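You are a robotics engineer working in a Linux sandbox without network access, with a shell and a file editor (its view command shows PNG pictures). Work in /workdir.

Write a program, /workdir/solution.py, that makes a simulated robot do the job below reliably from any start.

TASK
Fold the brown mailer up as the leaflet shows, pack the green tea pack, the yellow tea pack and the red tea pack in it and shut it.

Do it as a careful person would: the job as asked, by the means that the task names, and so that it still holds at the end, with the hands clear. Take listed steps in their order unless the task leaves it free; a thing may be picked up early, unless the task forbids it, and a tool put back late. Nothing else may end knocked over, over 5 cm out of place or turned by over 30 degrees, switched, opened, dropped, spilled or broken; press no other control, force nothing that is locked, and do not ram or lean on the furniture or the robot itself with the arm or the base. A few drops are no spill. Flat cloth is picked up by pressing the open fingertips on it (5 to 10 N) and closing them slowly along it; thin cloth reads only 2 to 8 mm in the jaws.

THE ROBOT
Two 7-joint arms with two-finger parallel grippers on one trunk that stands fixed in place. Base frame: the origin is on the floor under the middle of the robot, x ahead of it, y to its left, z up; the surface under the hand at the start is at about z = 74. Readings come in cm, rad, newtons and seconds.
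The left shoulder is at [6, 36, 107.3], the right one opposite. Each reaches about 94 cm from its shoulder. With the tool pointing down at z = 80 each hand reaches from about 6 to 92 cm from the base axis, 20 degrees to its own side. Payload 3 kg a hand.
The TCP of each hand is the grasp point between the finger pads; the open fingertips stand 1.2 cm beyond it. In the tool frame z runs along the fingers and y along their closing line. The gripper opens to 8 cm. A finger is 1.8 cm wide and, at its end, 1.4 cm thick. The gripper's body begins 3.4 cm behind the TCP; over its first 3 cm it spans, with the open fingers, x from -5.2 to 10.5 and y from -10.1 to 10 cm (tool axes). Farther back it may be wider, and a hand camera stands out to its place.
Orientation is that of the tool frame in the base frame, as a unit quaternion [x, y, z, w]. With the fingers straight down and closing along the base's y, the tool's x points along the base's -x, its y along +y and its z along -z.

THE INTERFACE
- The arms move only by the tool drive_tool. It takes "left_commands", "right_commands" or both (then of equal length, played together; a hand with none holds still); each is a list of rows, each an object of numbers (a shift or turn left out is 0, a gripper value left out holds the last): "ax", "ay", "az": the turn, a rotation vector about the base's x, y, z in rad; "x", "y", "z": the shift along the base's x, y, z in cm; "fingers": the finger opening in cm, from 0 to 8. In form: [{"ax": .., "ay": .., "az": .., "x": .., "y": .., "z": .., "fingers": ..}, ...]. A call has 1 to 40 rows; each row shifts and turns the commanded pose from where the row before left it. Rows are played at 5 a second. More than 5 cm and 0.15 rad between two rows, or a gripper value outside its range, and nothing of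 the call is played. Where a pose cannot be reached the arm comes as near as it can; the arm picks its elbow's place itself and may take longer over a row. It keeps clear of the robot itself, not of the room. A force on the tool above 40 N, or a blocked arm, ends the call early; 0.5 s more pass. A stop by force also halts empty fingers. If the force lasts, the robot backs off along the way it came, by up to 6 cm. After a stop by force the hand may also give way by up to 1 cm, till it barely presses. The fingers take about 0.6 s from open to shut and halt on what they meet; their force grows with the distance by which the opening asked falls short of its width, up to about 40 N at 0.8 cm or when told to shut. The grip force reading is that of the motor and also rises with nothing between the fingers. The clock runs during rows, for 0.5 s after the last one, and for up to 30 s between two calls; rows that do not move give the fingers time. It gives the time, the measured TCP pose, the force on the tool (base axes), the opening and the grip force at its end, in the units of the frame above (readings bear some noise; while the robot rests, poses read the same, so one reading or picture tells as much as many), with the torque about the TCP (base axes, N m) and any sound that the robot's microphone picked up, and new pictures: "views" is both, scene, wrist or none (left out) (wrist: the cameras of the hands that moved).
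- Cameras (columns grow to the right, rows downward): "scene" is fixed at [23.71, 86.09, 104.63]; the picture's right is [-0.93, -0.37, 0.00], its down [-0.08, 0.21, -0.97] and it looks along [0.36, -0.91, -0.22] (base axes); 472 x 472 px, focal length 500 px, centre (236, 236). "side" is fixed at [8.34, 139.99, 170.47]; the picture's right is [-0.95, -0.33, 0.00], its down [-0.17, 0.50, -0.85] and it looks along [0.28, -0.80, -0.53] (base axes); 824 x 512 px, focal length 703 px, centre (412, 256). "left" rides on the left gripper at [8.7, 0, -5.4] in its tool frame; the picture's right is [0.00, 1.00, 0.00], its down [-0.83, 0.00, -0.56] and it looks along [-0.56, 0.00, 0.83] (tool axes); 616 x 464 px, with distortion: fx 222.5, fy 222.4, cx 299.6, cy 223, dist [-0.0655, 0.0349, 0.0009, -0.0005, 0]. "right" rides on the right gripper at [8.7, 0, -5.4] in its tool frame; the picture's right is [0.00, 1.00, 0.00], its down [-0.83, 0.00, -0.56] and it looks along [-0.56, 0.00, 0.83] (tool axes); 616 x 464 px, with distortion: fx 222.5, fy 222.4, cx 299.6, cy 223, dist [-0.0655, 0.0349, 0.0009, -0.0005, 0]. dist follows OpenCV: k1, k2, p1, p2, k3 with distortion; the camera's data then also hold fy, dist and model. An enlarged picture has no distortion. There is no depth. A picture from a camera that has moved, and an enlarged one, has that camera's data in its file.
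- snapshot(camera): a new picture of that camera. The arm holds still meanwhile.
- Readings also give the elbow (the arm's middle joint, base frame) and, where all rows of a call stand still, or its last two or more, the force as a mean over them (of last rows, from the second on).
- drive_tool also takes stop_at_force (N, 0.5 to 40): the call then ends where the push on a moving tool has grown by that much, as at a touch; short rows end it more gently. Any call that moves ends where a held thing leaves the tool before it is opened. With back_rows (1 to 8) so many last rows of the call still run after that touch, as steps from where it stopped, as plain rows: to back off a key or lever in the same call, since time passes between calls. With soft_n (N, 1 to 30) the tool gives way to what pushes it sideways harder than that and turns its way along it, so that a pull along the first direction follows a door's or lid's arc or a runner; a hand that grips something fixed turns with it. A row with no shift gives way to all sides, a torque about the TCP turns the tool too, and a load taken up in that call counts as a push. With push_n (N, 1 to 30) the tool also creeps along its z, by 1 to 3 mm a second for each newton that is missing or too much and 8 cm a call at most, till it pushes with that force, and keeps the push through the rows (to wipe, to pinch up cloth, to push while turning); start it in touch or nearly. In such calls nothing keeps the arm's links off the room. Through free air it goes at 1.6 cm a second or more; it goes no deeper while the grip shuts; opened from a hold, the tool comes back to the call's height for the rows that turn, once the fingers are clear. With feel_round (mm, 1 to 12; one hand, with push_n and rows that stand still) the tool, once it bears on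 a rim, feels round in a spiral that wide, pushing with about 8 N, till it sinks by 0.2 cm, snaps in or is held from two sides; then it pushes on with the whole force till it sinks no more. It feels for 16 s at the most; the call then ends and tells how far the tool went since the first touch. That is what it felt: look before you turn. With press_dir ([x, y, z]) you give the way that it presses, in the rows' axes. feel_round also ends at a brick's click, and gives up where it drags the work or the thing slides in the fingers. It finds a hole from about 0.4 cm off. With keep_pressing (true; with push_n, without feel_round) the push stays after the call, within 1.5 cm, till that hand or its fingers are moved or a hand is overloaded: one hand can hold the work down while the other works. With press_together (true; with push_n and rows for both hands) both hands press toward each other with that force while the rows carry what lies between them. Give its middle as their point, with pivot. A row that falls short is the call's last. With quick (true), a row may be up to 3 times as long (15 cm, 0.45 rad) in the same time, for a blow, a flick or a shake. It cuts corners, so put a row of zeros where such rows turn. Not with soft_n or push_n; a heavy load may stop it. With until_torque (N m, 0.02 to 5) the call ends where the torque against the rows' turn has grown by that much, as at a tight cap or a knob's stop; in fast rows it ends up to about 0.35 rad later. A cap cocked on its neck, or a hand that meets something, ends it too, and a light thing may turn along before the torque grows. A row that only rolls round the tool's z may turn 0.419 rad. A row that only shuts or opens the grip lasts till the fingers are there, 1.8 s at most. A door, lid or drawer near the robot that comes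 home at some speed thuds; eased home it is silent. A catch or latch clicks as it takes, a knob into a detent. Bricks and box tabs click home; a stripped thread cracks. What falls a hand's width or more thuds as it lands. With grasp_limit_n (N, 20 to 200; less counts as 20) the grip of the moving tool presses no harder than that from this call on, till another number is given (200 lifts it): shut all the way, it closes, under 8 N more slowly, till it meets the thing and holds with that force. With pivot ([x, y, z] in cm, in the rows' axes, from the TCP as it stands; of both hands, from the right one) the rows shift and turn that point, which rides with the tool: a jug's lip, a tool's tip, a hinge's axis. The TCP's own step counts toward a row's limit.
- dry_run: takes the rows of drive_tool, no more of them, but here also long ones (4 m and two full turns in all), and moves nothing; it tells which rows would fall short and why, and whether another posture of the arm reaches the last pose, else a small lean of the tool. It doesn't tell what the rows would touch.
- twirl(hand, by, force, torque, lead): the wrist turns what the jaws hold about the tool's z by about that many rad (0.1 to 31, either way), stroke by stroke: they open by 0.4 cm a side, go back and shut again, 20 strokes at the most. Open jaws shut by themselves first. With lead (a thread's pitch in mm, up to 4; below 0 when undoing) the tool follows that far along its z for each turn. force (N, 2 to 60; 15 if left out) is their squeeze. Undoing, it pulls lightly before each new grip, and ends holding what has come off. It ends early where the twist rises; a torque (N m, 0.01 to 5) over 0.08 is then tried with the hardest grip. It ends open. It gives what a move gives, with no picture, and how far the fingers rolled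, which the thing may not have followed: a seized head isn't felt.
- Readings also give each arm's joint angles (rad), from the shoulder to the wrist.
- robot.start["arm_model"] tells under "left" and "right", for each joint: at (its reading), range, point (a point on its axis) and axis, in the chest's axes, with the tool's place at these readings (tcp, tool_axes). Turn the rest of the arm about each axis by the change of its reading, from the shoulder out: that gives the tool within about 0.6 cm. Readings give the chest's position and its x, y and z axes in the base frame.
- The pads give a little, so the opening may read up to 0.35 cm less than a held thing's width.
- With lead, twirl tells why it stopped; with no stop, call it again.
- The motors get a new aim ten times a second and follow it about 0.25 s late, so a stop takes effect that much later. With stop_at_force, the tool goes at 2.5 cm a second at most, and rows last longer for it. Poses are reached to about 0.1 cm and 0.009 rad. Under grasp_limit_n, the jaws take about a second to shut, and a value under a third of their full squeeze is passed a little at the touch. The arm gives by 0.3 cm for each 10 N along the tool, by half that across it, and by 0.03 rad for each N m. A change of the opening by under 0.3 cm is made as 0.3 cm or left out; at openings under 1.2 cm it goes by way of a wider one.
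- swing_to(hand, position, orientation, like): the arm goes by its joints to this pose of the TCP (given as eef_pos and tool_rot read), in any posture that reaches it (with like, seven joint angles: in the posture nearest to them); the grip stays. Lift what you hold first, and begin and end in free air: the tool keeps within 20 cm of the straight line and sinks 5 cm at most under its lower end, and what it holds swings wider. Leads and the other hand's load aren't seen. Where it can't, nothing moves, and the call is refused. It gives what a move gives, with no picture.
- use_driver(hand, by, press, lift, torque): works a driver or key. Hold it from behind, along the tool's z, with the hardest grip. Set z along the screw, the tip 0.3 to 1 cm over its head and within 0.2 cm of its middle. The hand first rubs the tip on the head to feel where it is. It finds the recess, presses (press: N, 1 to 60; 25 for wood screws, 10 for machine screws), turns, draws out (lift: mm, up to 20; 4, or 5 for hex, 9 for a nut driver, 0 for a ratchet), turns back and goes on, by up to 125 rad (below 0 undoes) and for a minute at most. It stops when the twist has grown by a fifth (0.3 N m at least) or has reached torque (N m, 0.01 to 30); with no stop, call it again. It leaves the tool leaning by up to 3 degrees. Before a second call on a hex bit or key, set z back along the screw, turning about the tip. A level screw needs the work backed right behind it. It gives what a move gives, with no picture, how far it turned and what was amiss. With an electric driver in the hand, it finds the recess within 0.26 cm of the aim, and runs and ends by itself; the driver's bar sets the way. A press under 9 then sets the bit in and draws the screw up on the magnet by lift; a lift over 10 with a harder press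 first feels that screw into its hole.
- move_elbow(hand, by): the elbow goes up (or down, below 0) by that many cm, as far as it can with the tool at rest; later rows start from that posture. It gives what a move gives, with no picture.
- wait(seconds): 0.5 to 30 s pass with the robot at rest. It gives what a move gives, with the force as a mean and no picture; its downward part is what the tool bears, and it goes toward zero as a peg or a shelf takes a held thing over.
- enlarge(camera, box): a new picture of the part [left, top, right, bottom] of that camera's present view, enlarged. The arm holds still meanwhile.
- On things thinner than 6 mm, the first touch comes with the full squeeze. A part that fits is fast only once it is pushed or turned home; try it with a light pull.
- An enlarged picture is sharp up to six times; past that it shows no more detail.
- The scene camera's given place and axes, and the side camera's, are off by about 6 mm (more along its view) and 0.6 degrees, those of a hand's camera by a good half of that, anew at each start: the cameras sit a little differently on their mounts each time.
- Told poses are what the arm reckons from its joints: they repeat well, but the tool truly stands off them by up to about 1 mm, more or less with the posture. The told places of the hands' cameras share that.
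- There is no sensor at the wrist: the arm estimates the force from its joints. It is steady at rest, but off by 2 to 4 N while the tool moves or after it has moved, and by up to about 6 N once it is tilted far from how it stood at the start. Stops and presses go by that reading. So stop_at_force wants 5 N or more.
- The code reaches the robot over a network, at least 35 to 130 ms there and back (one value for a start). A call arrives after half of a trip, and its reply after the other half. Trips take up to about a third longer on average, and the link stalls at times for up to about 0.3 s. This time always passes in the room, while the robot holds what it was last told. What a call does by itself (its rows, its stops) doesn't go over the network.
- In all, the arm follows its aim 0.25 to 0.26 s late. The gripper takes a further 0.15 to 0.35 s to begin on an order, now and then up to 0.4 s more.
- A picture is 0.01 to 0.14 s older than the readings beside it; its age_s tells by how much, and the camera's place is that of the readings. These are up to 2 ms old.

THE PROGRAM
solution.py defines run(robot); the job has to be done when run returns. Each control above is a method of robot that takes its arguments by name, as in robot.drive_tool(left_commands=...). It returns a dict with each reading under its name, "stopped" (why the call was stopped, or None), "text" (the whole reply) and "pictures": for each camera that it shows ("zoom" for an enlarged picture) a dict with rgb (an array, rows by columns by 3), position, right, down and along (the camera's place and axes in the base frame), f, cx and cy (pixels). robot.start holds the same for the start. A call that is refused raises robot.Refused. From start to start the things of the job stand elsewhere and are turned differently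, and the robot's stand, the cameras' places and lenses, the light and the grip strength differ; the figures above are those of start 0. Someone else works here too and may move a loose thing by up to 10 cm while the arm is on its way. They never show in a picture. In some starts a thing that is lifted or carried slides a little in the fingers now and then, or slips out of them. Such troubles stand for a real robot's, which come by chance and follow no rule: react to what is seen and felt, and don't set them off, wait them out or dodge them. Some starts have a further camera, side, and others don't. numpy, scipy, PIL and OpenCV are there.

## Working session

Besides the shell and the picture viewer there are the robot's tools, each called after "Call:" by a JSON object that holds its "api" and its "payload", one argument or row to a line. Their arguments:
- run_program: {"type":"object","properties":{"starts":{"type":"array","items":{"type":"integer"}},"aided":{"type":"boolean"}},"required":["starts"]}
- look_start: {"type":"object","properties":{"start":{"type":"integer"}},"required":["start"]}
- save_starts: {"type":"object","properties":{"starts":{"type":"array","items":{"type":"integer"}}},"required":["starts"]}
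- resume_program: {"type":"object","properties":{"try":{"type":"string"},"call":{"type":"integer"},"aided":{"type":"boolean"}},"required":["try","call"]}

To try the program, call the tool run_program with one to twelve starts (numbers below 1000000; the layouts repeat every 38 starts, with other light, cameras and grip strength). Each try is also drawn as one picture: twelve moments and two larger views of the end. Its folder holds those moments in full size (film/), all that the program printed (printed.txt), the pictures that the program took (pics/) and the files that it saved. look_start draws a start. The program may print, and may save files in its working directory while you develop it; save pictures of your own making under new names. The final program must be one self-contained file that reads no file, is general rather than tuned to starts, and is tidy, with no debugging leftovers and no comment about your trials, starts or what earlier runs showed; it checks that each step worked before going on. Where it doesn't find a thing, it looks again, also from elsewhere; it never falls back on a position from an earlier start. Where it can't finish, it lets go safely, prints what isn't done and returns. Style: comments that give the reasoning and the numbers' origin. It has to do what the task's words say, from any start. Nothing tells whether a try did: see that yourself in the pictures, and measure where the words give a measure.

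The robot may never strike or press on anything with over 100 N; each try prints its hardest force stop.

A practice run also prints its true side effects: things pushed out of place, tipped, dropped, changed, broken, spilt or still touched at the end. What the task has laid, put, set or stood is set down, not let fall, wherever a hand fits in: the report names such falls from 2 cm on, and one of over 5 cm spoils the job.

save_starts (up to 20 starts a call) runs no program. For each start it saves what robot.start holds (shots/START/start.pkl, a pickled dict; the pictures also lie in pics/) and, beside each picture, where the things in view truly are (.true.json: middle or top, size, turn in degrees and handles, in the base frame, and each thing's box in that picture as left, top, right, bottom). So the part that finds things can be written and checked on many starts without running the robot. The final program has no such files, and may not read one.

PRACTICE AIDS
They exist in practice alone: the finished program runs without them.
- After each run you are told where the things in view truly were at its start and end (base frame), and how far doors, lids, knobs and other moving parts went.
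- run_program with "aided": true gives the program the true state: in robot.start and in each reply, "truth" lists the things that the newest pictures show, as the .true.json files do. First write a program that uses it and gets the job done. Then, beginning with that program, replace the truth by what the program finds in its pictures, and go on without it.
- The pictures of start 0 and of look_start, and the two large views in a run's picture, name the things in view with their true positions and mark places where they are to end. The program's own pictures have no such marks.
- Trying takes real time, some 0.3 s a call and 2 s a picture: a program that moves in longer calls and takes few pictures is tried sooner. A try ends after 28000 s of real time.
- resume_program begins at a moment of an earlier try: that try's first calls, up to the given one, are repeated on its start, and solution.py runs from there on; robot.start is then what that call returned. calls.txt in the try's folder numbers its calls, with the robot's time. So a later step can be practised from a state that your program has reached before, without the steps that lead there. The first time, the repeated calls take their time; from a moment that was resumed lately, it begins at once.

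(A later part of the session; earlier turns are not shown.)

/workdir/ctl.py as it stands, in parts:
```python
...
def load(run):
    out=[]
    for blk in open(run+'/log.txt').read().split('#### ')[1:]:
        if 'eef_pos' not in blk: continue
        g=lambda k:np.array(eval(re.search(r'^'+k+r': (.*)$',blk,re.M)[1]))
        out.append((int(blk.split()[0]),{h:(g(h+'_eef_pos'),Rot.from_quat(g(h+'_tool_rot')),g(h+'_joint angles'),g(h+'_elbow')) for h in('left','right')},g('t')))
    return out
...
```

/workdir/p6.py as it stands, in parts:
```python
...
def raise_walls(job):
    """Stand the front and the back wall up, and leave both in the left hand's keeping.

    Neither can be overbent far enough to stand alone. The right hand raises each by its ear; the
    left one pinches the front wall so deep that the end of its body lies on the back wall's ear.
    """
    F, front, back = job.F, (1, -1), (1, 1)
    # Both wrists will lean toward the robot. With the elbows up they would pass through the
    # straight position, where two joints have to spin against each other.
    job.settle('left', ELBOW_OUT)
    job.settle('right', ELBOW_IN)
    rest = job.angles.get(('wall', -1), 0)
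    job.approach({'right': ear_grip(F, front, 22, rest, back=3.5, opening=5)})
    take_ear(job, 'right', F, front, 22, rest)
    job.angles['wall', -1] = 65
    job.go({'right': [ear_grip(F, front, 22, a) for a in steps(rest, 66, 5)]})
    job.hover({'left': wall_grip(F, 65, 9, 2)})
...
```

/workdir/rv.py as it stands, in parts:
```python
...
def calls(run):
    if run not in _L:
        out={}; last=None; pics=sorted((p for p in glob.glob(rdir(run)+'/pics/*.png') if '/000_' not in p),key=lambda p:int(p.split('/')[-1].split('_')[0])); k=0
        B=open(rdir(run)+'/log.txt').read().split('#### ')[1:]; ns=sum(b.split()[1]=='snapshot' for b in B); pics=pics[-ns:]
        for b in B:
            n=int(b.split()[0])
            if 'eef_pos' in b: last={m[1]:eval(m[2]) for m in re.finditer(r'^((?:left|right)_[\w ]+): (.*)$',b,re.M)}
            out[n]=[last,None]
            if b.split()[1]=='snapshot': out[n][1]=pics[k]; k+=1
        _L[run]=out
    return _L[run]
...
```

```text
truly, at the end (base frame, cm): brown mailer middle [54.1, -0.9, 74.1], turned -103.0 degrees; green tea pack middle [55.5, 4.9, 75.8], turned -102.0 degrees; brown mailer inside top [54.5, -1.0, 74.3], turned -103.0 degrees; yellow tea pack middle [54.5, 0.9, 75.8], turned 77.0 degrees; red tea pack middle [53.2, -5.0, 75.8], turned 77.0 degrees; brown mailer right wall top middle [51.9, -10.1, 80.0], turned to 89.1 degrees (shut 90.0, open 0.0); brown mailer left wall top middle [56.3, 8.4, 80.0], turned to 88.8 degrees (shut 90.0, open 0.0); brown mailer right outer wall middle [51.8, -10.5, 77.1], turned to 89.5 degrees (shut 90.0, open 0.0); brown mailer right lid wing middle [52.0, -9.2, 77.7], turned to 92.2 degrees (shut 90.0, open 0.0); brown mailer right back ear middle [55.0, -10.9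, 76.9], turned to 89.5 degrees (shut 90.0, open 0.0); brown mailer right inner wall middle [52.0, -9.8, 77.1], turned to 90.1 degrees (shut 90.0, open 0.0); brown mailer right front ear middle [48.7, -9.4, 77.0], turned to 89.5 degrees (shut 90.0, open 0.0); brown mailer left front ear middle [53.1, 9.2, 77.0], turned to 89.5 degrees (shut 90.0, open 0.0); brown mailer left outer wall middle [56.4, 8.7, 77.1], turned to 89.5 degrees (shut 90.0, open 0.0); brown mailer left lid wing middle [56.0, 7.5, 77.7], turned to 92.4 degrees (shut 90.0, open 0.0); brown mailer left inner wall middle [56.2, 8.0, 77.1], turned to 90.5 degrees (shut 90.0, open 0.0)
truly, parts that move: brown mailer right inner wall turns from 90 (shut) to 0 (open) degrees: 0 at the start, 0 to 109.2 on the way, 90.1 at the end; brown mailer left back ear turns from 90 (shut) to 0 (open) degrees: 0 at the start, 0 to 158 on the way, 89.5 at the end; brown mailer right wall top turns from 90 (shut) to 0 (open) degrees: 0 at the start, 0 to 98.4 on the way, 89.1 at the end; brown mailer left wall top turns from 90 (shut) to 0 (open) degrees: 0 at the start, 0 to 98.1 on the way, 88.8 at the end; brown mailer left lid wing turns from 90 (shut) to 0 (open) degrees: 0 at the start, 0 to 157.6 on the way, 92.4 at the end; brown mailer left inner wall turns from 90 (shut) to 0 (open) degrees: 0 at the start, 0 to 108.9 on the way, 90.5 at the end; brown mailer left outer wall turns from 90 (shut) to 0 (open) degrees: -0 at the start, -0 to 89.9 on the way, 89.5 at the end; brown mailer right outer wall turns from 90 (shut) to 0 (open) degrees: -0 at the start, -0 to 90.4 on the way, 89.5 at the end
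The mailer is folded, packed and shut.

start 1006: the program ran to its end; ended at 846 s after 426 calls; force stops 0; side effects: none; picture: runs/124_start1006/film.png
truly, at the start (base frame, cm): brown mailer middle [55.4, -2.9, 74.1], turned -88.0 degrees; green tea pack middle [71.9, 24.2, 75.5], turned -17.0 degrees; brown mailer inside top [55.8, -2.9, 74.3], turned -88.0 degrees; yellow tea pack middle [80.5, -32.2, 75.5], turned 80.0 degrees; red tea pack middle [70.2, -40.5, 75.5], turned 92.0 degrees; brown mailer left wall top middle [54.8, 13.0, 74.1], turned to 0.0 degrees (shut 90.0, open 0.0); brown mailer left outer wall middle [54.9, 9.8, 74.1], turned to -0.0 degrees (shut 90.0, open 0.0); brown mailer left back ear middle [63.6, 9.5, 74.1], turned to 0.0 degrees (shut 90.0, open 0.0); brown mailer left inner wall middle [54.7, 16.2, 74.1], turned to 0.0 degrees (shut 90.0, open 0.0); brown mailer left front ear middle [46.3, 8.9, 74.1], turned to -0.0 degrees (shut 90.0, open 0.0); brown mailer left lid wing middle [72.5, 8.5, 74.1], turned to 0.0 degrees (shut 90.0, open 0.0); brown mailer back wall middle [64.2, -2.6, 74.1], turned to -0.0 degrees (shut 90.0, open 0.0); brown mailer right inner wall middle [56.1, -22.1, 74.1], turned to 0.0 degrees (shut 90.0, open 0.0); brown mailer right front ear middle [47.1, -15.3, 74.1], turned to -0.0 degrees (shut 90.0, open 0.0); brown mailer lid middle [72.8, -2.3, 74.1], turned to -0.0 degrees (shut 90.0, open 0.0); brown mailer front wall middle [46.6, -3.2, 74.1], turned to 0.0 degrees (shut 90.0, open 0.0)
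truly, at the end (base frame, cm): brown mailer middle [55.3, -1.4, 74.1], turned -105.0 degrees; green tea pack middle [56.9, 4.0, 75.8], turned 75.0 degrees; brown mailer inside top [55.7, -1.5, 74.3], turned -105.0 degrees; yellow tea pack middle [56.0, -0.1, 75.8], turned 75.0 degrees; red tea pack middle [54.3, -5.5, 75.8], turned 75.0 degrees; brown mailer right wall top middle [52.9, -10.6, 80.0], turned to 87.7 degrees (shut 90.0, open 0.0); brown mailer right outer wall middle [52.8, -10.9, 77.1], turned to 89.5 degrees (shut 90.0, open 0.0); brown mailer right lid wing middle [53.1, -9.7, 77.7], turned to 92.3 degrees (shut 90.0, open 0.0); brown mailer left wall top middle [57.7, 7.9, 80.0], turned to 88.4 degrees (shut 90.0, open 0.0); brown mailer right inner wall middle [53.0, -10.2, 77.1], turned to 91.6 degrees (shut 90.0, open 0.0); brown mailer right back ear middle [56.0, -11.4, 76.9], turned to 89.5 degrees (shut 90.0, open 0.0); brown mailer left front ear middle [54.5, 8.7, 77.0], turned to 89.5 degrees (shut 90.0, open 0.0); brown mailer left outer wall middle [57.8, 8.2, 77.1], turned to 89.5 degrees (shut 90.0, open 0.0); brown mailer left lid wing middle [57.4, 7.1, 77.7], turned to 90.5 degrees (shut 90.0, open 0.0); brown mailer left inner wall middle [57.6, 7.5, 77.1], turned to 90.9 degrees (shut 90.0, open 0.0); brown mailer left back ear middle [60.8, 7.0, 76.9], turned to 89.5 degrees (shut 90.0, open 0.0)
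truly, parts that move: brown mailer left wall top turns from 90 (shut) to 0 (open) degrees: 0 at the start, 0 to 98.1 on the way, 88.4 at the end; brown mailer left outer wall turns from 90 (shut) to 0 (open) degrees: -0 at the start, -0 to 89.9 on the way, 89.5 at the end; brown mailer left back ear turns from 90 (shut) to 0 (open) degrees: 0 at the start, 0 to 157.7 on the way, 89.5 at the end; brown mailer left inner wall turns from 90 (shut) to 0 (open) degrees: 0 at the start, 0 to 108.2 on the way, 90.9 at the end; brown mailer left front ear turns from 90 (shut) to 0 (open) degrees: -0 at the start, -0.4 to 158.4 on the way, 89.5 at the end; brown mailer left lid wing turns from 90 (shut) to 0 (open) degrees: 0 at the start, 0 to 156.2 on the way, 90.5 at the end; brown mailer back wall turns from 90 (shut) to 0 (open) degrees: -0 at the start, -0 to 91.3 on the way, 91.2 at the end; brown mailer right inner wall turns from 90 (shut) to 0 (open) degrees: 0 at the start, 0 to 113.5 on the way, 91.6 at the end
The mailer is folded, packed and shut.

start 1007: the program ran to its end; ended at 870 s after 435 calls; force stops 0; side effects: none; picture: runs/124_start1007/film.png
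truly, at the start (base frame, cm): brown mailer middle [55.9, 17.3, 74.1], turned -164.0 degrees; green tea pack middle [57.4, 39.3, 75.5], turned 122.0 degrees; brown mailer inside top [56.0, 16.9, 74.3], turned -164.0 degrees; yellow tea pack middle [64.3, -35.4, 75.5], turned 2.0 degrees; red tea pack middle [51.2, -23.9, 75.5], turned 66.0 degrees; brown mailer front wall middle [53.4, 25.7, 74.1], turned to 0.0 degrees (shut 90.0, open 0.0); brown mailer left front ear middle [65.1, 29.0, 74.1], turned to -0.0 degrees (shut 90.0, open 0.0); brown mailer right front ear middle [41.8, 22.3, 74.1], turned to -0.0 degrees (shut 90.0, open 0.0); brown mailer left outer wall middle [68.1, 20.8, 74.1], turned to -0.0 degrees (shut 90.0, open 0.0); brown mailer left wall top middle [71.2, 21.7, 74.1], turned to 0.0 degrees (shut 90.0, open 0.0); brown mailer right outer wall middle [43.6, 13.8, 74.1], turned to -0.0 degrees (shut 90.0, open 0.0); brown mailer back wall middle [58.3, 8.8, 74.1], turned to -0.0 degrees (shut 90.0, open 0.0); brown mailer left inner wall middle [74.3, 22.6, 74.1], turned to 0.0 degrees (shut 90.0, open 0.0); brown mailer right wall top middle [40.5, 12.9, 74.1], turned to 0.0 degrees (shut 90.0, open 0.0); brown mailer left back ear middle [69.9, 12.3, 74.1], turned to 0.0 degrees (shut 90.0, open 0.0); brown mailer tuck flap middle [62.9, -7.4, 74.1], turned to -0.0 degrees (shut 90.0, open 0.0)
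truly, at the end (base frame, cm): brown mailer middle [54.3, -0.7, 74.1], turned -106.0 degrees; green tea pack middle [55.9, 4.9, 75.8], turned 74.0 degrees; brown mailer inside top [54.7, -0.8, 74.3], turned -106.0 degrees; yellow tea pack middle [54.9, 1.0, 75.8], turned -106.0 degrees; red tea pack middle [53.5, -4.9, 75.8], turned 74.0 degrees; brown mailer right wall top middle [51.6, -9.8, 80.0], turned to 88.3 degrees (shut 90.0, open 0.0); brown mailer left wall top middle [57.0, 8.4, 80.0], turned to 88.0 degrees (shut 90.0, open 0.0); brown mailer right outer wall middle [51.5, -10.1, 77.1], turned to 89.5 degrees (shut 90.0, open 0.0); brown mailer right back ear middle [54.7, -10.7, 76.9], turned to 89.5 degrees (shut 90.0, open 0.0); brown mailer right lid wing middle [51.8, -8.9, 77.7], turned to 92.0 degrees (shut 90.0, open 0.0); brown mailer right inner wall middle [51.7, -9.4, 77.1], turned to 91.0 degrees (shut 90.0, open 0.0); brown mailer left front ear middle [53.8, 9.4, 77.0], turned to 89.5 degrees (shut 90.0, open 0.0); brown mailer right front ear middle [48.4, -8.9, 77.0], turned to 89.5 degrees (shut 90.0, open 0.0); brown mailer left outer wall middle [57.1, 8.8, 77.1], turned to 89.5 degrees (shut 90.0, open 0.0); brown mailer left lid wing middle [56.7, 7.6, 77.7], turned to 92.0 degrees (shut 90.0, open 0.0); brown mailer left inner wall middle [56.9, 8.1, 77.1], turned to 91.3 degrees (shut 90.0, open 0.0)
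truly, parts that move: brown mailer front wall turns from 90 (shut) to 0 (open) degrees: 0 at the start, 0 to 91.9 on the way, 89.1 at the end; brown mailer left front ear turns from 90 (shut) to 0 (open) degrees: -0 at the start, -1.1 to 157.5 on the way, 89.5 at the end; brown mailer right front ear turns from 90 (shut) to 0 (open) degrees: -0 at the start, -0 to 154.3 on the way, 89.5 at the end; brown mailer left outer wall turns from 90 (shut) to 0 (open) degrees: -0 at the start, -0 to 90.3 on the way, 89.5 at the end; brown mailer left wall top turns from 90 (shut) to 0 (open) degrees: 0 at the start, 0 to 89.4 on the way, 88 at the end; brown mailer right outer wall turns from 90 (shut) to 0 (open) degrees: -0 at the start, -0 to 90.3 on the way, 89.5 at the end; brown mailer back wall turns from 90 (shut) to 0 (open) degrees: -0 at the start, -0 to 91.3 on the way, 91.2 at the end; brown mailer left inner wall turns from 90 (shut) to 0 (open) degrees: 0 at the start, 0 to 110.1 on the way, 91.3 at the end
The mailer is folded, packed and shut.

start 1008: the program ran to its end; ended at 864 s after 440 calls; force stops 0; side effects: none; picture: runs/124_start1008/film.png
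truly, at the start (base frame, cm): brown mailer middle [55.3, 1.6, 74.1], turned -79.0 degrees; green tea pack middle [69.2, 38.8, 75.5], turned 112.0 degrees; brown mailer inside top [55.7, 1.6, 74.3], turned -79.0 degrees; yellow tea pack middle [62.2, -33.7, 75.5], turned 123.0 degrees; red tea pack middle [49.3, -26.9, 75.5], turned -174.0 degrees; brown mailer right inner wall middle [59.0, -17.2, 74.1], turned to 0.0 degrees (shut 90.0, open 0.0); brown mailer right wall top middle [58.4, -14.1, 74.1], turned to 0.0 degrees (shut 90.0, open 0.0); brown mailer right outer wall middle [57.8, -10.9, 74.1], turned to -0.0 degrees (shut 90.0, open 0.0); brown mailer left back ear middle [61.4, 15.1, 74.1], turned to 0.0 degrees (shut 90.0, open 0.0); brown mailer right back ear middle [66.2, -8.6, 74.1], turned to 0.0 degrees (shut 90.0, open 0.0); brown mailer left wall top middle [52.1, 17.2, 74.1], turned to 0.0 degrees (shut 90.0, open 0.0); brown mailer left outer wall middle [52.8, 14.1, 74.1], turned to -0.0 degrees (shut 90.0, open 0.0); brown mailer left inner wall middle [51.5, 20.4, 74.1], turned to 0.0 degrees (shut 90.0, open 0.0); brown mailer right front ear middle [49.1, -12.0, 74.1], turned to -0.0 degrees (shut 90.0, open 0.0); brown mailer left lid wing middle [70.4, 15.6, 74.1], turned to 0.0 degrees (shut 90.0, open 0.0); brown mailer back wall middle [63.9, 3.3, 74.1], turned to -0.0 degrees (shut 90.0, open 0.0)
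truly, at the end (base frame, cm): brown mailer middle [53.7, -0.9, 74.1], turned -103.0 degrees; green tea pack middle [55.0, 4.9, 75.8], turned 77.0 degrees; brown mailer inside top [54.1, -1.0, 74.3], turned -103.0 degrees; yellow tea pack middle [53.9, 0.9, 75.8], turned 77.0 degrees; red tea pack middle [52.5, -5.0, 75.8], turned 78.0 degrees; brown mailer right wall top middle [51.6, -10.2, 80.0], turned to 88.0 degrees (shut 90.0, open 0.0); brown mailer left wall top middle [55.9, 8.3, 80.0], turned to 88.7 degrees (shut 90.0, open 0.0); brown mailer right outer wall middle [51.5, -10.5, 77.1], turned to 89.5 degrees (shut 90.0, open 0.0); brown mailer right lid wing middle [51.8, -9.3, 77.7], turned to 93.4 degrees (shut 90.0, open 0.0); brown mailer right back ear middle [54.8, -10.9, 76.9], turned to 89.5 degrees (shut 90.0, open 0.0); brown mailer right inner wall middle [51.7, -9.8, 77.1], turned to 91.3 degrees (shut 90.0, open 0.0); brown mailer right front ear middle [48.4, -9.5, 77.0], turned to 89.5 degrees (shut 90.0, open 0.0); brown mailer left front ear middle [52.6, 9.1, 77.0], turned to 89.5 degrees (shut 90.0, open 0.0); brown mailer left outer wall middle [55.9, 8.7, 77.1], turned to 89.5 degrees (shut 90.0, open 0.0); brown mailer left lid wing middle [55.6, 7.4, 77.7], turned to 94.0 degrees (shut 90.0, open 0.0); brown mailer left inner wall middle [55.8, 8.0, 77.1], turned to 90.6 degrees (shut 90.0, open 0.0)
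truly, parts that move: brown mailer right inner wall turns from 90 (shut) to 0 (open) degrees: 0 at the start, 0 to 111.5 on the way, 91.3 at the end; brown mailer right wall top turns from 90 (shut) to 0 (open) degrees: 0 at the start, 0 to 89.3 on the way, 88 at the end; brown mailer right outer wall turns from 90 (shut) to 0 (open) degrees: -0 at the start, -0 to 90.3 on the way, 89.5 at the end; brown mailer left back ear turns from 90 (shut) to 0 (open) degrees: 0 at the start, 0 to 158.7 on the way, 89.5 at the end; brown mailer right back ear turns from 90 (shut) to 0 (open) degrees: 0 at the start, 0 to 155.4 on the way, 89.5 at the end; brown mailer left wall top turns from 90 (shut) to 0 (open) degrees: 0 at the start, 0 to 98 on the way, 88.7 at the end; brown mailer left outer wall turns from 90 (shut) to 0 (open) degrees: -0 at the start, -0 to 90.1 on the way, 89.5 at the end; brown mailer left inner wall turns from 90 (shut) to 0 (open) degrees: 0 at the start, 0 to 104.1 on the way, 90.6 at the end
Trying again, as stopped in row 12 (right hand): the held thing left the tool; the commanded pose is now the measured one.
The mailer is folded, packed and shut.

start 1009: the program ran to its end; ended at 838 s after 424 calls; force stops 0; side effects: none; picture: runs/124_start1009/film.png
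truly, at the start (base frame, cm): brown mailer middle [50.9, 2.2, 74.1], turned -85.0 degrees; green tea pack middle [63.6, 34.4, 75.5], turned 176.0 degrees; brown mailer inside top [51.3, 2.2, 74.3], turned -85.0 degrees; yellow tea pack middle [56.8, -32.9, 75.5], turned 111.0 degrees; red tea pack middle [71.9, -18.0, 75.5], turned -33.0 degrees; brown mailer left back ear middle [58.6, 14.9, 74.1], turned to 0.0 degrees (shut 90.0, open 0.0); brown mailer left outer wall middle [49.9, 14.9, 74.1], turned to -0.0 degrees (shut 90.0, open 0.0); brown mailer left wall top middle [49.7, 18.1, 74.1], turned to 0.0 degrees (shut 90.0, open 0.0); brown mailer right inner wall middle [52.4, -16.9, 74.1], turned to 0.0 degrees (shut 90.0, open 0.0); brown mailer left inner wall middle [49.4, 21.3, 74.1], turned to 0.0 degrees (shut 90.0, open 0.0); brown mailer right wall top middle [52.2, -13.8, 74.1], turned to 0.0 degrees (shut 90.0, open 0.0); brown mailer right outer wall middle [51.9, -10.5, 74.1], turned to -0.0 degrees (shut 90.0, open 0.0); brown mailer left lid wing middle [67.6, 14.3, 74.1], turned to 0.0 degrees (shut 90.0, open 0.0); brown mailer right front ear middle [43.2, -10.6, 74.1], turned to -0.0 degrees (shut 90.0, open 0.0); brown mailer back wall middle [59.7, 2.9, 74.1], turned to -0.0 degrees (shut 90.0, open 0.0); brown mailer left front ear middle [41.3, 13.6, 74.1], turned to -0.0 degrees (shut 90.0, open 0.0)
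truly, at the end (base frame, cm): brown mailer middle [53.8, -0.3, 74.1], turned -104.0 degrees; green tea pack middle [55.4, 5.4, 75.8], turned -103.0 degrees; brown mailer inside top [54.2, -0.4, 74.3], turned -104.0 degrees; yellow tea pack middle [54.1, 1.5, 75.8], turned 76.0 degrees; brown mailer right wall top middle [51.5, -9.6, 80.0], turned to 88.5 degrees (shut 90.0, open 0.0); brown mailer left wall top middle [56.1, 8.9, 80.0], turned to 87.3 degrees (shut 90.0, open 0.0); brown mailer right outer wall middle [51.5, -9.9, 77.1], turned to 89.5 degrees (shut 90.0, open 0.0); brown mailer right back ear middle [54.7, -10.3, 76.9], turned to 89.5 degrees (shut 90.0, open 0.0); brown mailer left front ear middle [52.8, 9.7, 77.0], turned to 89.5 degrees (shut 90.0, open 0.0); brown mailer right lid wing middle [51.8, -8.7, 77.6], turned to 93.0 degrees (shut 90.0, open 0.0); brown mailer right inner wall middle [51.6, -9.2, 77.1], turned to 90.8 degrees (shut 90.0, open 0.0); brown mailer right front ear middle [48.3, -8.8, 77.0], turned to 89.5 degrees (shut 90.0, open 0.0); brown mailer left outer wall middle [56.1, 9.2, 77.1], turned to 89.5 degrees (shut 90.0, open 0.0); brown mailer left lid wing middle [55.9, 8.0, 77.6], turned to 92.7 degrees (shut 90.0, open 0.0); brown mailer left inner wall middle [56.0, 8.5, 77.1], turned to 92.0 degrees (shut 90.0, open 0.0); brown mailer left back ear middle [59.2, 8.1, 76.9], turned to 89.5 degrees (shut 90.0, open 0.0)
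truly, parts that move: brown mailer left back ear turns from 90 (shut) to 0 (open) degrees: 0 at the start, 0 to 157.2 on the way, 89.5 at the end; brown mailer left outer wall turns from 90 (shut) to 0 (open) degrees: -0 at the start, -0 to 90 on the way, 89.5 at the end; brown mailer left wall top turns from 90 (shut) to 0 (open) degrees: 0 at the start, 0 to 88.5 on the way, 87.3 at the end; brown mailer right inner wall turns from 90 (shut) to 0 (open) degrees: 0 at the start, 0 to 109.8 on the way, 90.8 at the end; brown mailer left inner wall turns from 90 (shut) to 0 (open) degrees: 0 at the start, 0 to 109.7 on the way, 92 at the end; brown mailer right wall top turns from 90 (shut) to 0 (open) degrees: 0 at the start, 0 to 90.2 on the way, 88.5 at the end; brown mailer right outer wall turns from 90 (shut) to 0 (open) degrees: -0 at the start, -0 to 90.3 on the way, 89.5 at the end; brown mailer left lid wing turns from 90 (shut) to 0 (open) degrees: 0 at the start, 0 to 158.5 on the way, 92.7 at the end
The mailer is folded, packed and shut.

start 1010: the program ran to its end; ended at 950 s after 461 calls; force stops 0; side effects: none; picture: runs/124_start1010/film.png
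truly, at the start (base frame, cm): brown mailer middle [51.4, -3.3, 74.1], turned -96.0 degrees; green tea pack middle [74.6, 15.4, 75.5], turned 50.0 degrees; brown mailer inside top [51.8, -3.3, 74.3], turned -96.0 degrees; yellow tea pack middle [62.4, -28.5, 75.5], turned 13.0 degrees; red tea pack middle [72.8, -30.9, 75.5], turned -13.0 degrees; brown mailer left back ear middle [61.3, 7.9, 74.1], turned to 0.0 degrees (shut 90.0, open 0.0); brown mailer left lid wing middle [70.0, 5.7, 74.1], turned to 0.0 degrees (shut 90.0, open 0.0); brown mailer left wall top middle [53.1, 12.6, 74.1], turned to 0.0 degrees (shut 90.0, open 0.0); brown mailer left outer wall middle [52.7, 9.4, 74.1], turned to -0.0 degrees (shut 90.0, open 0.0); brown mailer left inner wall middle [53.4, 15.8, 74.1], turned to 0.0 degrees (shut 90.0, open 0.0); brown mailer back wall middle [60.2, -4.2, 74.1], turned to -0.0 degrees (shut 90.0, open 0.0); brown mailer right inner wall middle [49.4, -22.3, 74.1], turned to 0.0 degrees (shut 90.0, open 0.0); brown mailer lid middle [68.8, -5.1, 74.1], turned to -0.0 degrees (shut 90.0, open 0.0); brown mailer right wall top middle [49.8, -19.2, 74.1], turned to 0.0 degrees (shut 90.0, open 0.0); brown mailer left front ear middle [44.1, 9.7, 74.1], turned to -0.0 degrees (shut 90.0, open 0.0); brown mailer right outer wall middle [50.1, -16.0, 74.1], turned to -0.0 degrees (shut 90.0, open 0.0)
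truly, at the end (base frame, cm): brown mailer middle [53.1, -0.9, 74.1], turned -105.0 degrees; green tea pack middle [54.6, 4.8, 75.8], turned 75.0 degrees; brown mailer inside top [53.4, -1.0, 74.3], turned -105.0 degrees; yellow tea pack middle [53.4, 0.9, 75.8], turned -105.0 degrees; red tea pack middle [52.2, -5.0, 75.8], turned -105.0 degrees; brown mailer right wall top middle [50.6, -10.1, 80.0], turned to 88.9 degrees (shut 90.0, open 0.0); brown mailer left wall top middle [55.5, 8.3, 80.0], turned to 88.7 degrees (shut 90.0, open 0.0); brown mailer right outer wall middle [50.5, -10.4, 77.1], turned to 89.5 degrees (shut 90.0, open 0.0); brown mailer right back ear middle [53.8, -10.9, 76.9], turned to 89.5 degrees (shut 90.0, open 0.0); brown mailer right lid wing middle [50.8, -9.2, 77.7], turned to 93.7 degrees (shut 90.0, open 0.0); brown mailer right inner wall middle [50.7, -9.7, 77.1], turned to 90.4 degrees (shut 90.0, open 0.0); brown mailer right front ear middle [47.4, -9.3, 77.0], turned to 89.5 degrees (shut 90.0, open 0.0); brown mailer left front ear middle [52.3, 9.1, 77.0], turned to 89.5 degrees (shut 90.0, open 0.0); brown mailer left outer wall middle [55.6, 8.6, 77.1], turned to 89.5 degrees (shut 90.0, open 0.0); brown mailer left lid wing middle [55.2, 7.4, 77.7], turned to 94.0 degrees (shut 90.0, open 0.0); brown mailer left inner wall middle [55.4, 7.9, 77.1], turned to 90.6 degrees (shut 90.0, open 0.0)
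truly, parts that move: brown mailer left back ear turns from 90 (shut) to 0 (open) degrees: 0 at the start, 0 to 157.5 on the way, 89.5 at the end; brown mailer left lid wing turns from 90 (shut) to 0 (open) degrees: 0 at the start, 0 to 160.7 on the way, 94 at the end; brown mailer left wall top turns from 90 (shut) to 0 (open) degrees: 0 at the start, 0 to 98.2 on the way, 88.7 at the end; brown mailer left outer wall turns from 90 (shut) to 0 (open) degrees: -0 at the start, -0 to 90.1 on the way, 89.5 at the end; brown mailer left inner wall turns from 90 (shut) to 0 (open) degrees: 0 at the start, 0 to 106.1 on the way, 90.6 at the end; brown mailer back wall turns from 90 (shut) to 0 (open) degrees: -0 at the start, -0 to 91.3 on the way, 91.2 at the end; brown mailer right inner wall turns from 90 (shut) to 0 (open) degrees: 0 at the start, 0 to 109 on the way, 90.4 at the end; brown mailer lid turns from 90 (shut) to 0 (open) degrees: -0 at the start, -1.3 to 89.9 on the way, 89.9 at the end
Trying again, as the pack has slipped out of the fingers.
The mailer is folded, packed and shut.

start 1011: the program ran to its end; ended at 953 s after 475 calls; force stops 0; side effects: none; picture: runs/124_start1011/film.png
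truly, at the start (base frame, cm): brown mailer middle [54.0, 4.5, 74.1], turned -132.0 degrees; green tea pack middle [58.3, 32.3, 75.5], turned 11.0 degrees; brown mailer inside top [54.3, 4.2, 74.3], turned -132.0 degrees; yellow tea pack middle [55.8, -24.0, 75.5], turned -166.0 degrees; red tea pack middle [65.9, -26.9, 75.5], turned -118.0 degrees; brown mailer right lid wing middle [59.7, -15.4, 74.1], turned to 0.0 degrees (shut 90.0, open 0.0); brown mailer right back ear middle [52.2, -10.3, 74.1], turned to 0.0 degrees (shut 90.0, open 0.0); brown mailer left front ear middle [55.7, 19.2, 74.1], turned to -0.0 degrees (shut 90.0, open 0.0); brown mailer tuck flap middle [73.0, -12.9, 74.1], turned to -0.0 degrees (shut 90.0, open 0.0); brown mailer lid middle [66.9, -7.3, 74.1], turned to -0.0 degrees (shut 90.0, open 0.0); brown mailer front wall middle [47.5, 10.4, 74.1], turned to 0.0 degrees (shut 90.0, open 0.0); brown mailer left outer wall middle [62.6, 13.9, 74.1], turned to -0.0 degrees (shut 90.0, open 0.0); brown mailer back wall middle [60.5, -1.5, 74.1], turned to -0.0 degrees (shut 90.0, open 0.0); brown mailer left wall top middle [64.8, 16.3, 74.1], turned to 0.0 degrees (shut 90.0, open 0.0); brown mailer right inner wall middle [41.1, -9.7, 74.1], turned to 0.0 degrees (shut 90.0, open 0.0); brown mailer right wall top middle [43.2, -7.4, 74.1], turned to 0.0 degrees (shut 90.0, open 0.0)
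truly, at the end (base frame, cm): brown mailer middle [53.6, -0.6, 74.1], turned -104.0 degrees; green tea pack middle [54.8, 5.0, 75.8], turned 76.0 degrees; brown mailer inside top [53.9, -0.7, 74.3], turned -104.0 degrees; yellow tea pack middle [53.8, 0.9, 75.8], turned 76.0 degrees; red tea pack middle [52.4, -4.7, 75.8], turned -104.0 degrees; brown mailer right wall top middle [51.3, -9.9, 80.0], turned to 88.3 degrees (shut 90.0, open 0.0); brown mailer left wall top middle [55.8, 8.6, 80.0], turned to 87.7 degrees (shut 90.0, open 0.0); brown mailer right outer wall middle [51.2, -10.2, 77.1], turned to 89.5 degrees (shut 90.0, open 0.0); brown mailer right lid wing middle [51.5, -9.0, 77.6], turned to 91.3 degrees (shut 90.0, open 0.0); brown mailer right back ear middle [54.4, -10.7, 76.9], turned to 89.5 degrees (shut 90.0, open 0.0); brown mailer right inner wall middle [51.4, -9.5, 77.1], turned to 91.0 degrees (shut 90.0, open 0.0); brown mailer left front ear middle [52.6, 9.4, 77.0], turned to 89.5 degrees (shut 90.0, open 0.0); brown mailer right front ear middle [48.1, -9.1, 77.0], turned to 89.5 degrees (shut 90.0, open 0.0); brown mailer left outer wall middle [55.9, 8.9, 77.1], turned to 89.5 degrees (shut 90.0, open 0.0); brown mailer left lid wing middle [55.6, 7.8, 77.6], turned to 91.3 degrees (shut 90.0, open 0.0); brown mailer left inner wall middle [55.7, 8.2, 77.1], turned to 91.6 degrees (shut 90.0, open 0.0)
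truly, parts that move: brown mailer right lid wing turns from 90 (shut) to 0 (open) degrees: 0 at the start, 0 to 156 on the way, 91.3 at the end; brown mailer right back ear turns from 90 (shut) to 0 (open) degrees: 0 at the start, 0 to 154 on the way, 89.5 at the end; brown mailer left front ear turns from 90 (shut) to 0 (open) degrees: -0 at the start, -0.9 to 158.3 on the way, 89.5 at the end; brown mailer tuck flap turns from 90 (shut) to 0 (open) degrees: -0 at the start, -0.4 to 111.6 on the way, 88.8 at the end; brown mailer lid turns from 90 (shut) to 0 (open) degrees: -0 at the start, -1.3 to 90.8 on the way, 90.8 at the end; brown mailer front wall turns from 90 (shut) to 0 (open) degrees: 0 at the start, 0 to 91.7 on the way, 89.2 at the end; brown mailer left outer wall turns from 90 (shut) to 0 (open) degrees: -0 at the start, -0 to 90 on the way, 89.5 at the end; brown mailer back wall turns from 90 (shut) to 0 (open) degrees: -0 at the start, -0.2 to 91.3 on the way, 91.1 at the end
Trying again, as stopped in row 17 (right hand): the held thing left the tool; the commanded pose is now the measured one.
The mailer is folded, packed and shut.
```

```bash
cd /workdir
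ls runs/124_start1000 runs/124_start1000/film; ls runs/124_start1000/pics | tail -8; python -c "
from PIL import Image
import glob
for p in sorted(glob.glob('runs/124_start1000/film/*'))[-3:]: print(p,Image.open(p).size if p.endswith(('png','jpg')) else '')
print(Image.open('runs/124_start1000/film.png').size)"; head -5 runs/124_start1008/calls.txt; grep -n -i "left the tool" runs/124_start10{08,11}/calls.txt | cut -c1-250
```

```text
runs/124_start1000:
calls.txt
film
film.png
pics
printed.txt
solution.py

runs/124_start1000/film:
00_0s.png
01_40s.png
02_75s.png
03_97s.png
04_147s.png
05_207s.png
06_296s.png
07_410s.png
08_570s.png
09_669s.png
10_786s.png
11_912s.png
509_right.json
509_right.png
511_right.json
511_right.png
523_left.json
523_left.png
524_right.json
524_right.png
runs/124_start1000/film/09_669s.png (640, 400)
runs/124_start1000/film/10_786s.png (640, 400)
runs/124_start1000/film/11_912s.png (640, 400)
(1280, 1000)
1 1.4 s drive_tool
2 3.5 s drive_tool
3 3.6 s snapshot
4 3.6 s snapshot
5 8.7 s drive_tool
```

View /workdir/runs/124_start1008/film.png

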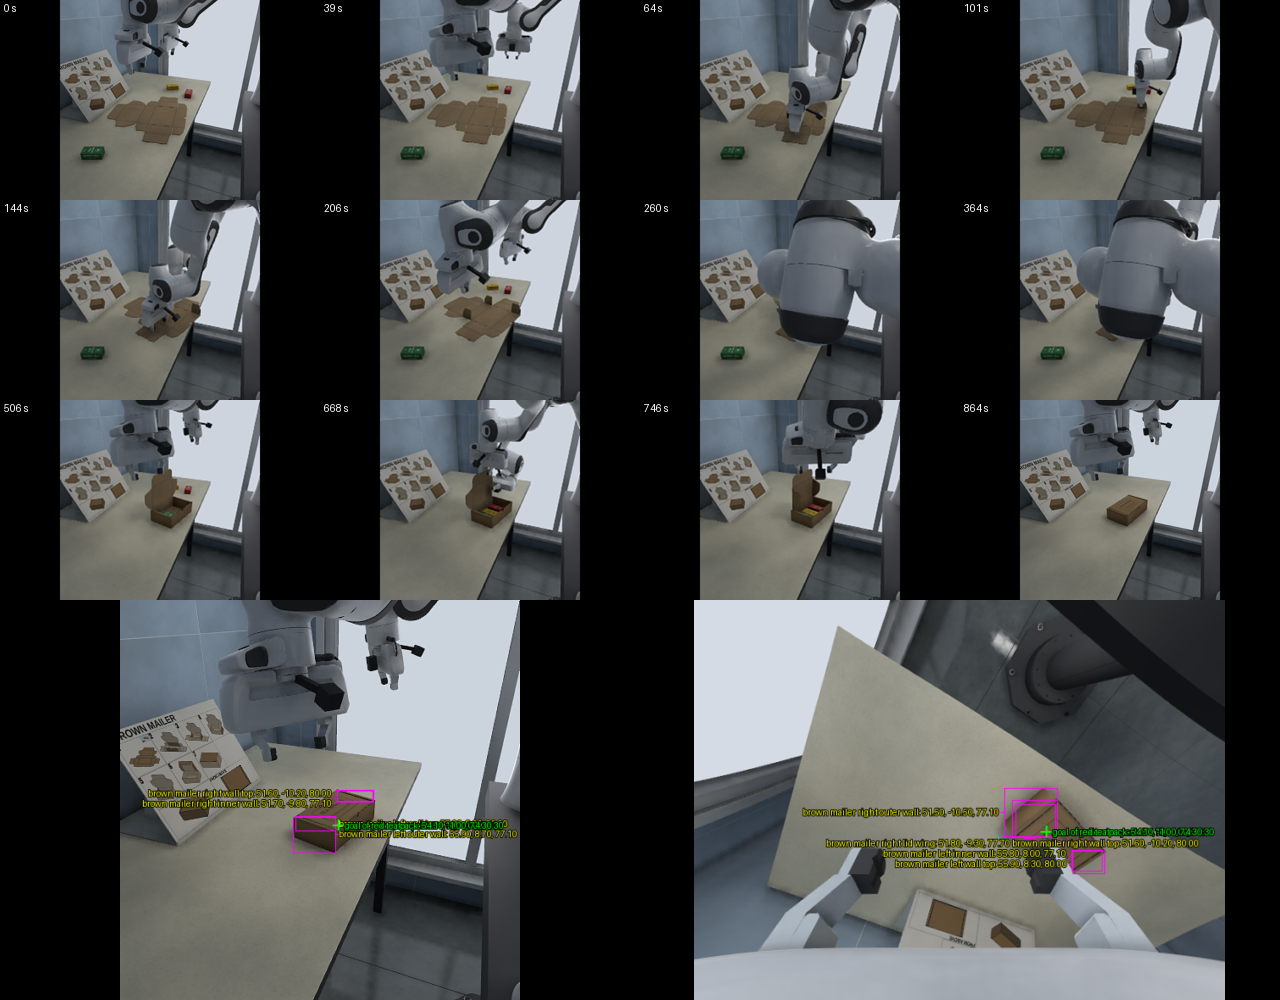

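```bash
cd /workdir && cat > ends.py <<'E'
"""ends.py RUN: montage of the packed box and the end (both hand cameras) of each try -> m1.png"""
import sys,glob,json,numpy as np,cv2
from PIL import Image
def crop(p,centre,half=15,size=200):
    d=json.load(open(p[:-3]+'json')); im=np.array(Image.open(p).convert('RGB'))
    A=np.c_[d['right'],d['down'],d['along']]; q=(np.array(centre)-d['position'])@A
    K=np.array([[d['f'],0,d['cx']],[0,d['fy'],d['cy']],[0,0,1]]); im=cv2.undistort(im,K,np.array(d['dist']))
    u,v=(K@q/q[2])[:2]; r=half*d['f']/q[2]; s=size/2/r
    o=cv2.warpAffine(im,np.array([[-s,0,size/2+s*u],[0,-s,size/2+s*v]]),(size,size),flags=cv2.INTER_CUBIC)
    return np.clip(o*(170/np.percentile(o,90)),0,255).astype('u1')
def isface(p):
    d=json.load(open(p[:-3]+'json')); x,y,z=d['position']; return abs(abs(y)-33.6)<3 and x<42 and z>105 and abs(d['along'][2]+0.5)<0.15
T=[]
for d in sorted(glob.glob('runs/%s_*'%sys.argv[1])):
    P=sorted((p for p in glob.glob(d+'/pics/*.png') if '/000_' not in p),key=lambda p:int(p.split('/')[-1].split('_')[0]))
    last=json.load(open(P[-1][:-3]+'json'))['position']; F=[p for p in P if np.linalg.norm(np.subtract(json.load(open(p[:-3]+'json'))['position'],last))<.5]
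    c=(54.3,-.5,77); t=np.hstack([crop(F[-5],(52,0,78)),crop(P[-2],c),crop(P[-1],c)])
    cv2.putText(t,d.split('start')[1],(3,14),0,.5,(255,0,0),1); T.append(t)
T+=[0*T[0]]*(len(T)%2)
Image.fromarray(np.vstack([np.hstack(T[i:i+2]) for i in range(0,len(T),2)])).save('m1.png')
E
python ends.py 124
```

```text
(no output)
```

View /workdir/m1.png

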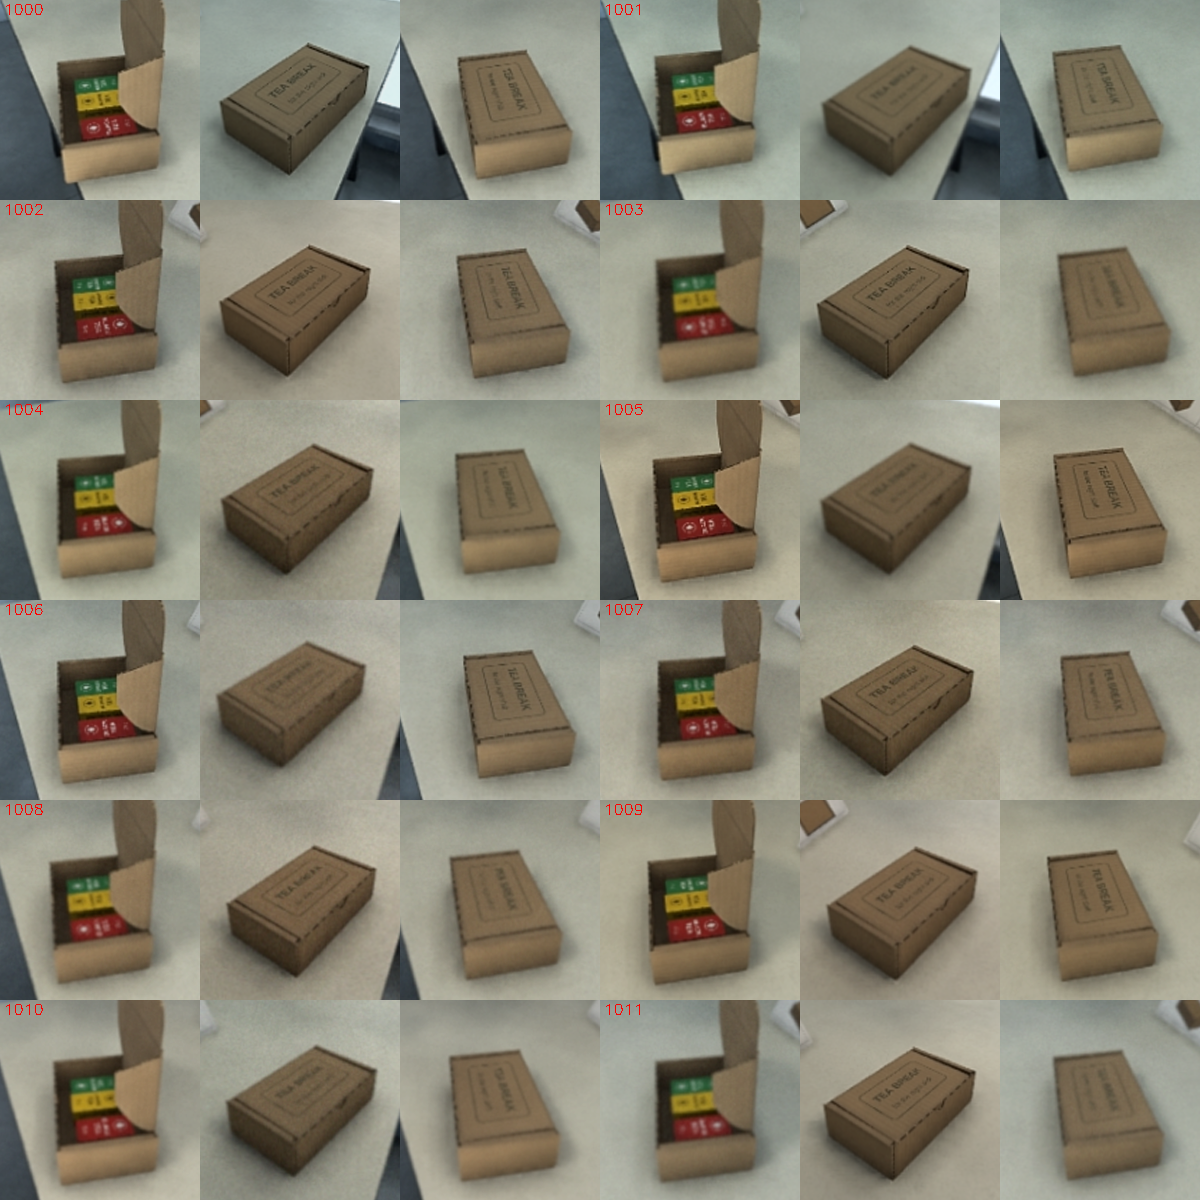

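```bash
cd /workdir && cp solution.py old/c14/solution_124.py && ./mk dev && cat nv.py
```

```text
"""nv.py RUN[_START] [fromcall] [-a|-m]: compact digest of each start of a run"""
import sys,glob,re
S={'set_aside':'as','put_in':'in','fold_ear':'ear','slide_blank':'slide','raise_walls':'walls','roll_side':'roll','lock_side':'lock','change_hands':'ch','turn_ear_in':'ear4','fold_wing':'wing','start_tuck':'t1','crease_tuck':'t2','shut_lid':'shut'}
for d in sorted(glob.glob('runs/%s*'%sys.argv[1].replace('_','_start')) if '_' not in sys.argv[1] else ['runs/'+sys.argv[1].replace('_','_start')]):
    out=['## '+d[5:]]; A=int(sys.argv[2]) if len(sys.argv)>2 and sys.argv[2][0]!='-' else 0; last=None; seen={}
    for l in open(d+'/notes.txt'):
        l=re.sub(r'\s+',' ',l).replace('[ ','[').replace(' ]',']').replace(', ',',').strip(); n,k=l.split()[:2]
        if int(n)<A: continue
        if '-a' in sys.argv: out.append('\n'+l[:170]); continue
        if k=='>>': w=l.split('>> ')[1].split(); out.append('%s:%s%s'%(n,S.get(w[0],w[0].upper()),w[1][:1] if len(w)>1 and w[1][0]!='[' else ''))
        elif k=='==' and ' 1 ' in l: out.append(l.split(' 1 ')[-1])
        elif k=='confirm': out.append('c'+l.split()[2][1:] if float(l.split()[2])<.85 else '')
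        elif k=='locate':
            q=float(re.search(r'q(\S+)',l)[1]); m=re.search(r'off \[(\S+) (\S+)\] (\S+)',l)
            if q<.78: out.append('q%.2f'%q)
            if m and (max(abs(float(m[1])),abs(float(m[2])))>.3 or abs(float(m[3]))>1) and int(n)>9: out.append(m[0])
            for a,v in re.findall(r'\b([A-Z]+)=(\S+)',l):
                v=int(v)
                if abs(seen.get(a,0)-v)>2 and not (88<=v<=93 and a!='L') and not (a=='TF' and (15<=v<=20 or 50<=v<=58)): out.append('%s=%d'%(a,v))
                seen[a]=v
        elif k=='measure': out.append(l.split('measure ')[1].replace("'",'').replace(' ','') if 'lid' in l or 'wall' in l else '')
        elif k=='pack':
            m=re.search(r'off \[(\S+) (\S+)\]',l)
            out.append(l[len(n)+6:][:60] if float(re.search(r'q(\S+)',l)[1])<.7 or ' 3.0' not in l else '')
        elif k=='moved': out.append('' if '-m' not in sys.argv else l[len(n):].replace(' tea pack',''))
        elif k=='~': out.append('' if 'as much as was asked' in l else 'cc' if l.endswith('heard: click,click') else '!%s %s'%(n,re.sub(r'stopped in row \d+ |the force on the tool passed its limit at |\(the readings.*|; the commanded.*| hand','',l[len(n)+3:])[:50]))
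        elif k=='drift' or k=='==' or k=='lay0.00': pass
        else: out.append(l[:200])
    print(' '.join(o for o in out if o).replace(' \n','\n'))
```

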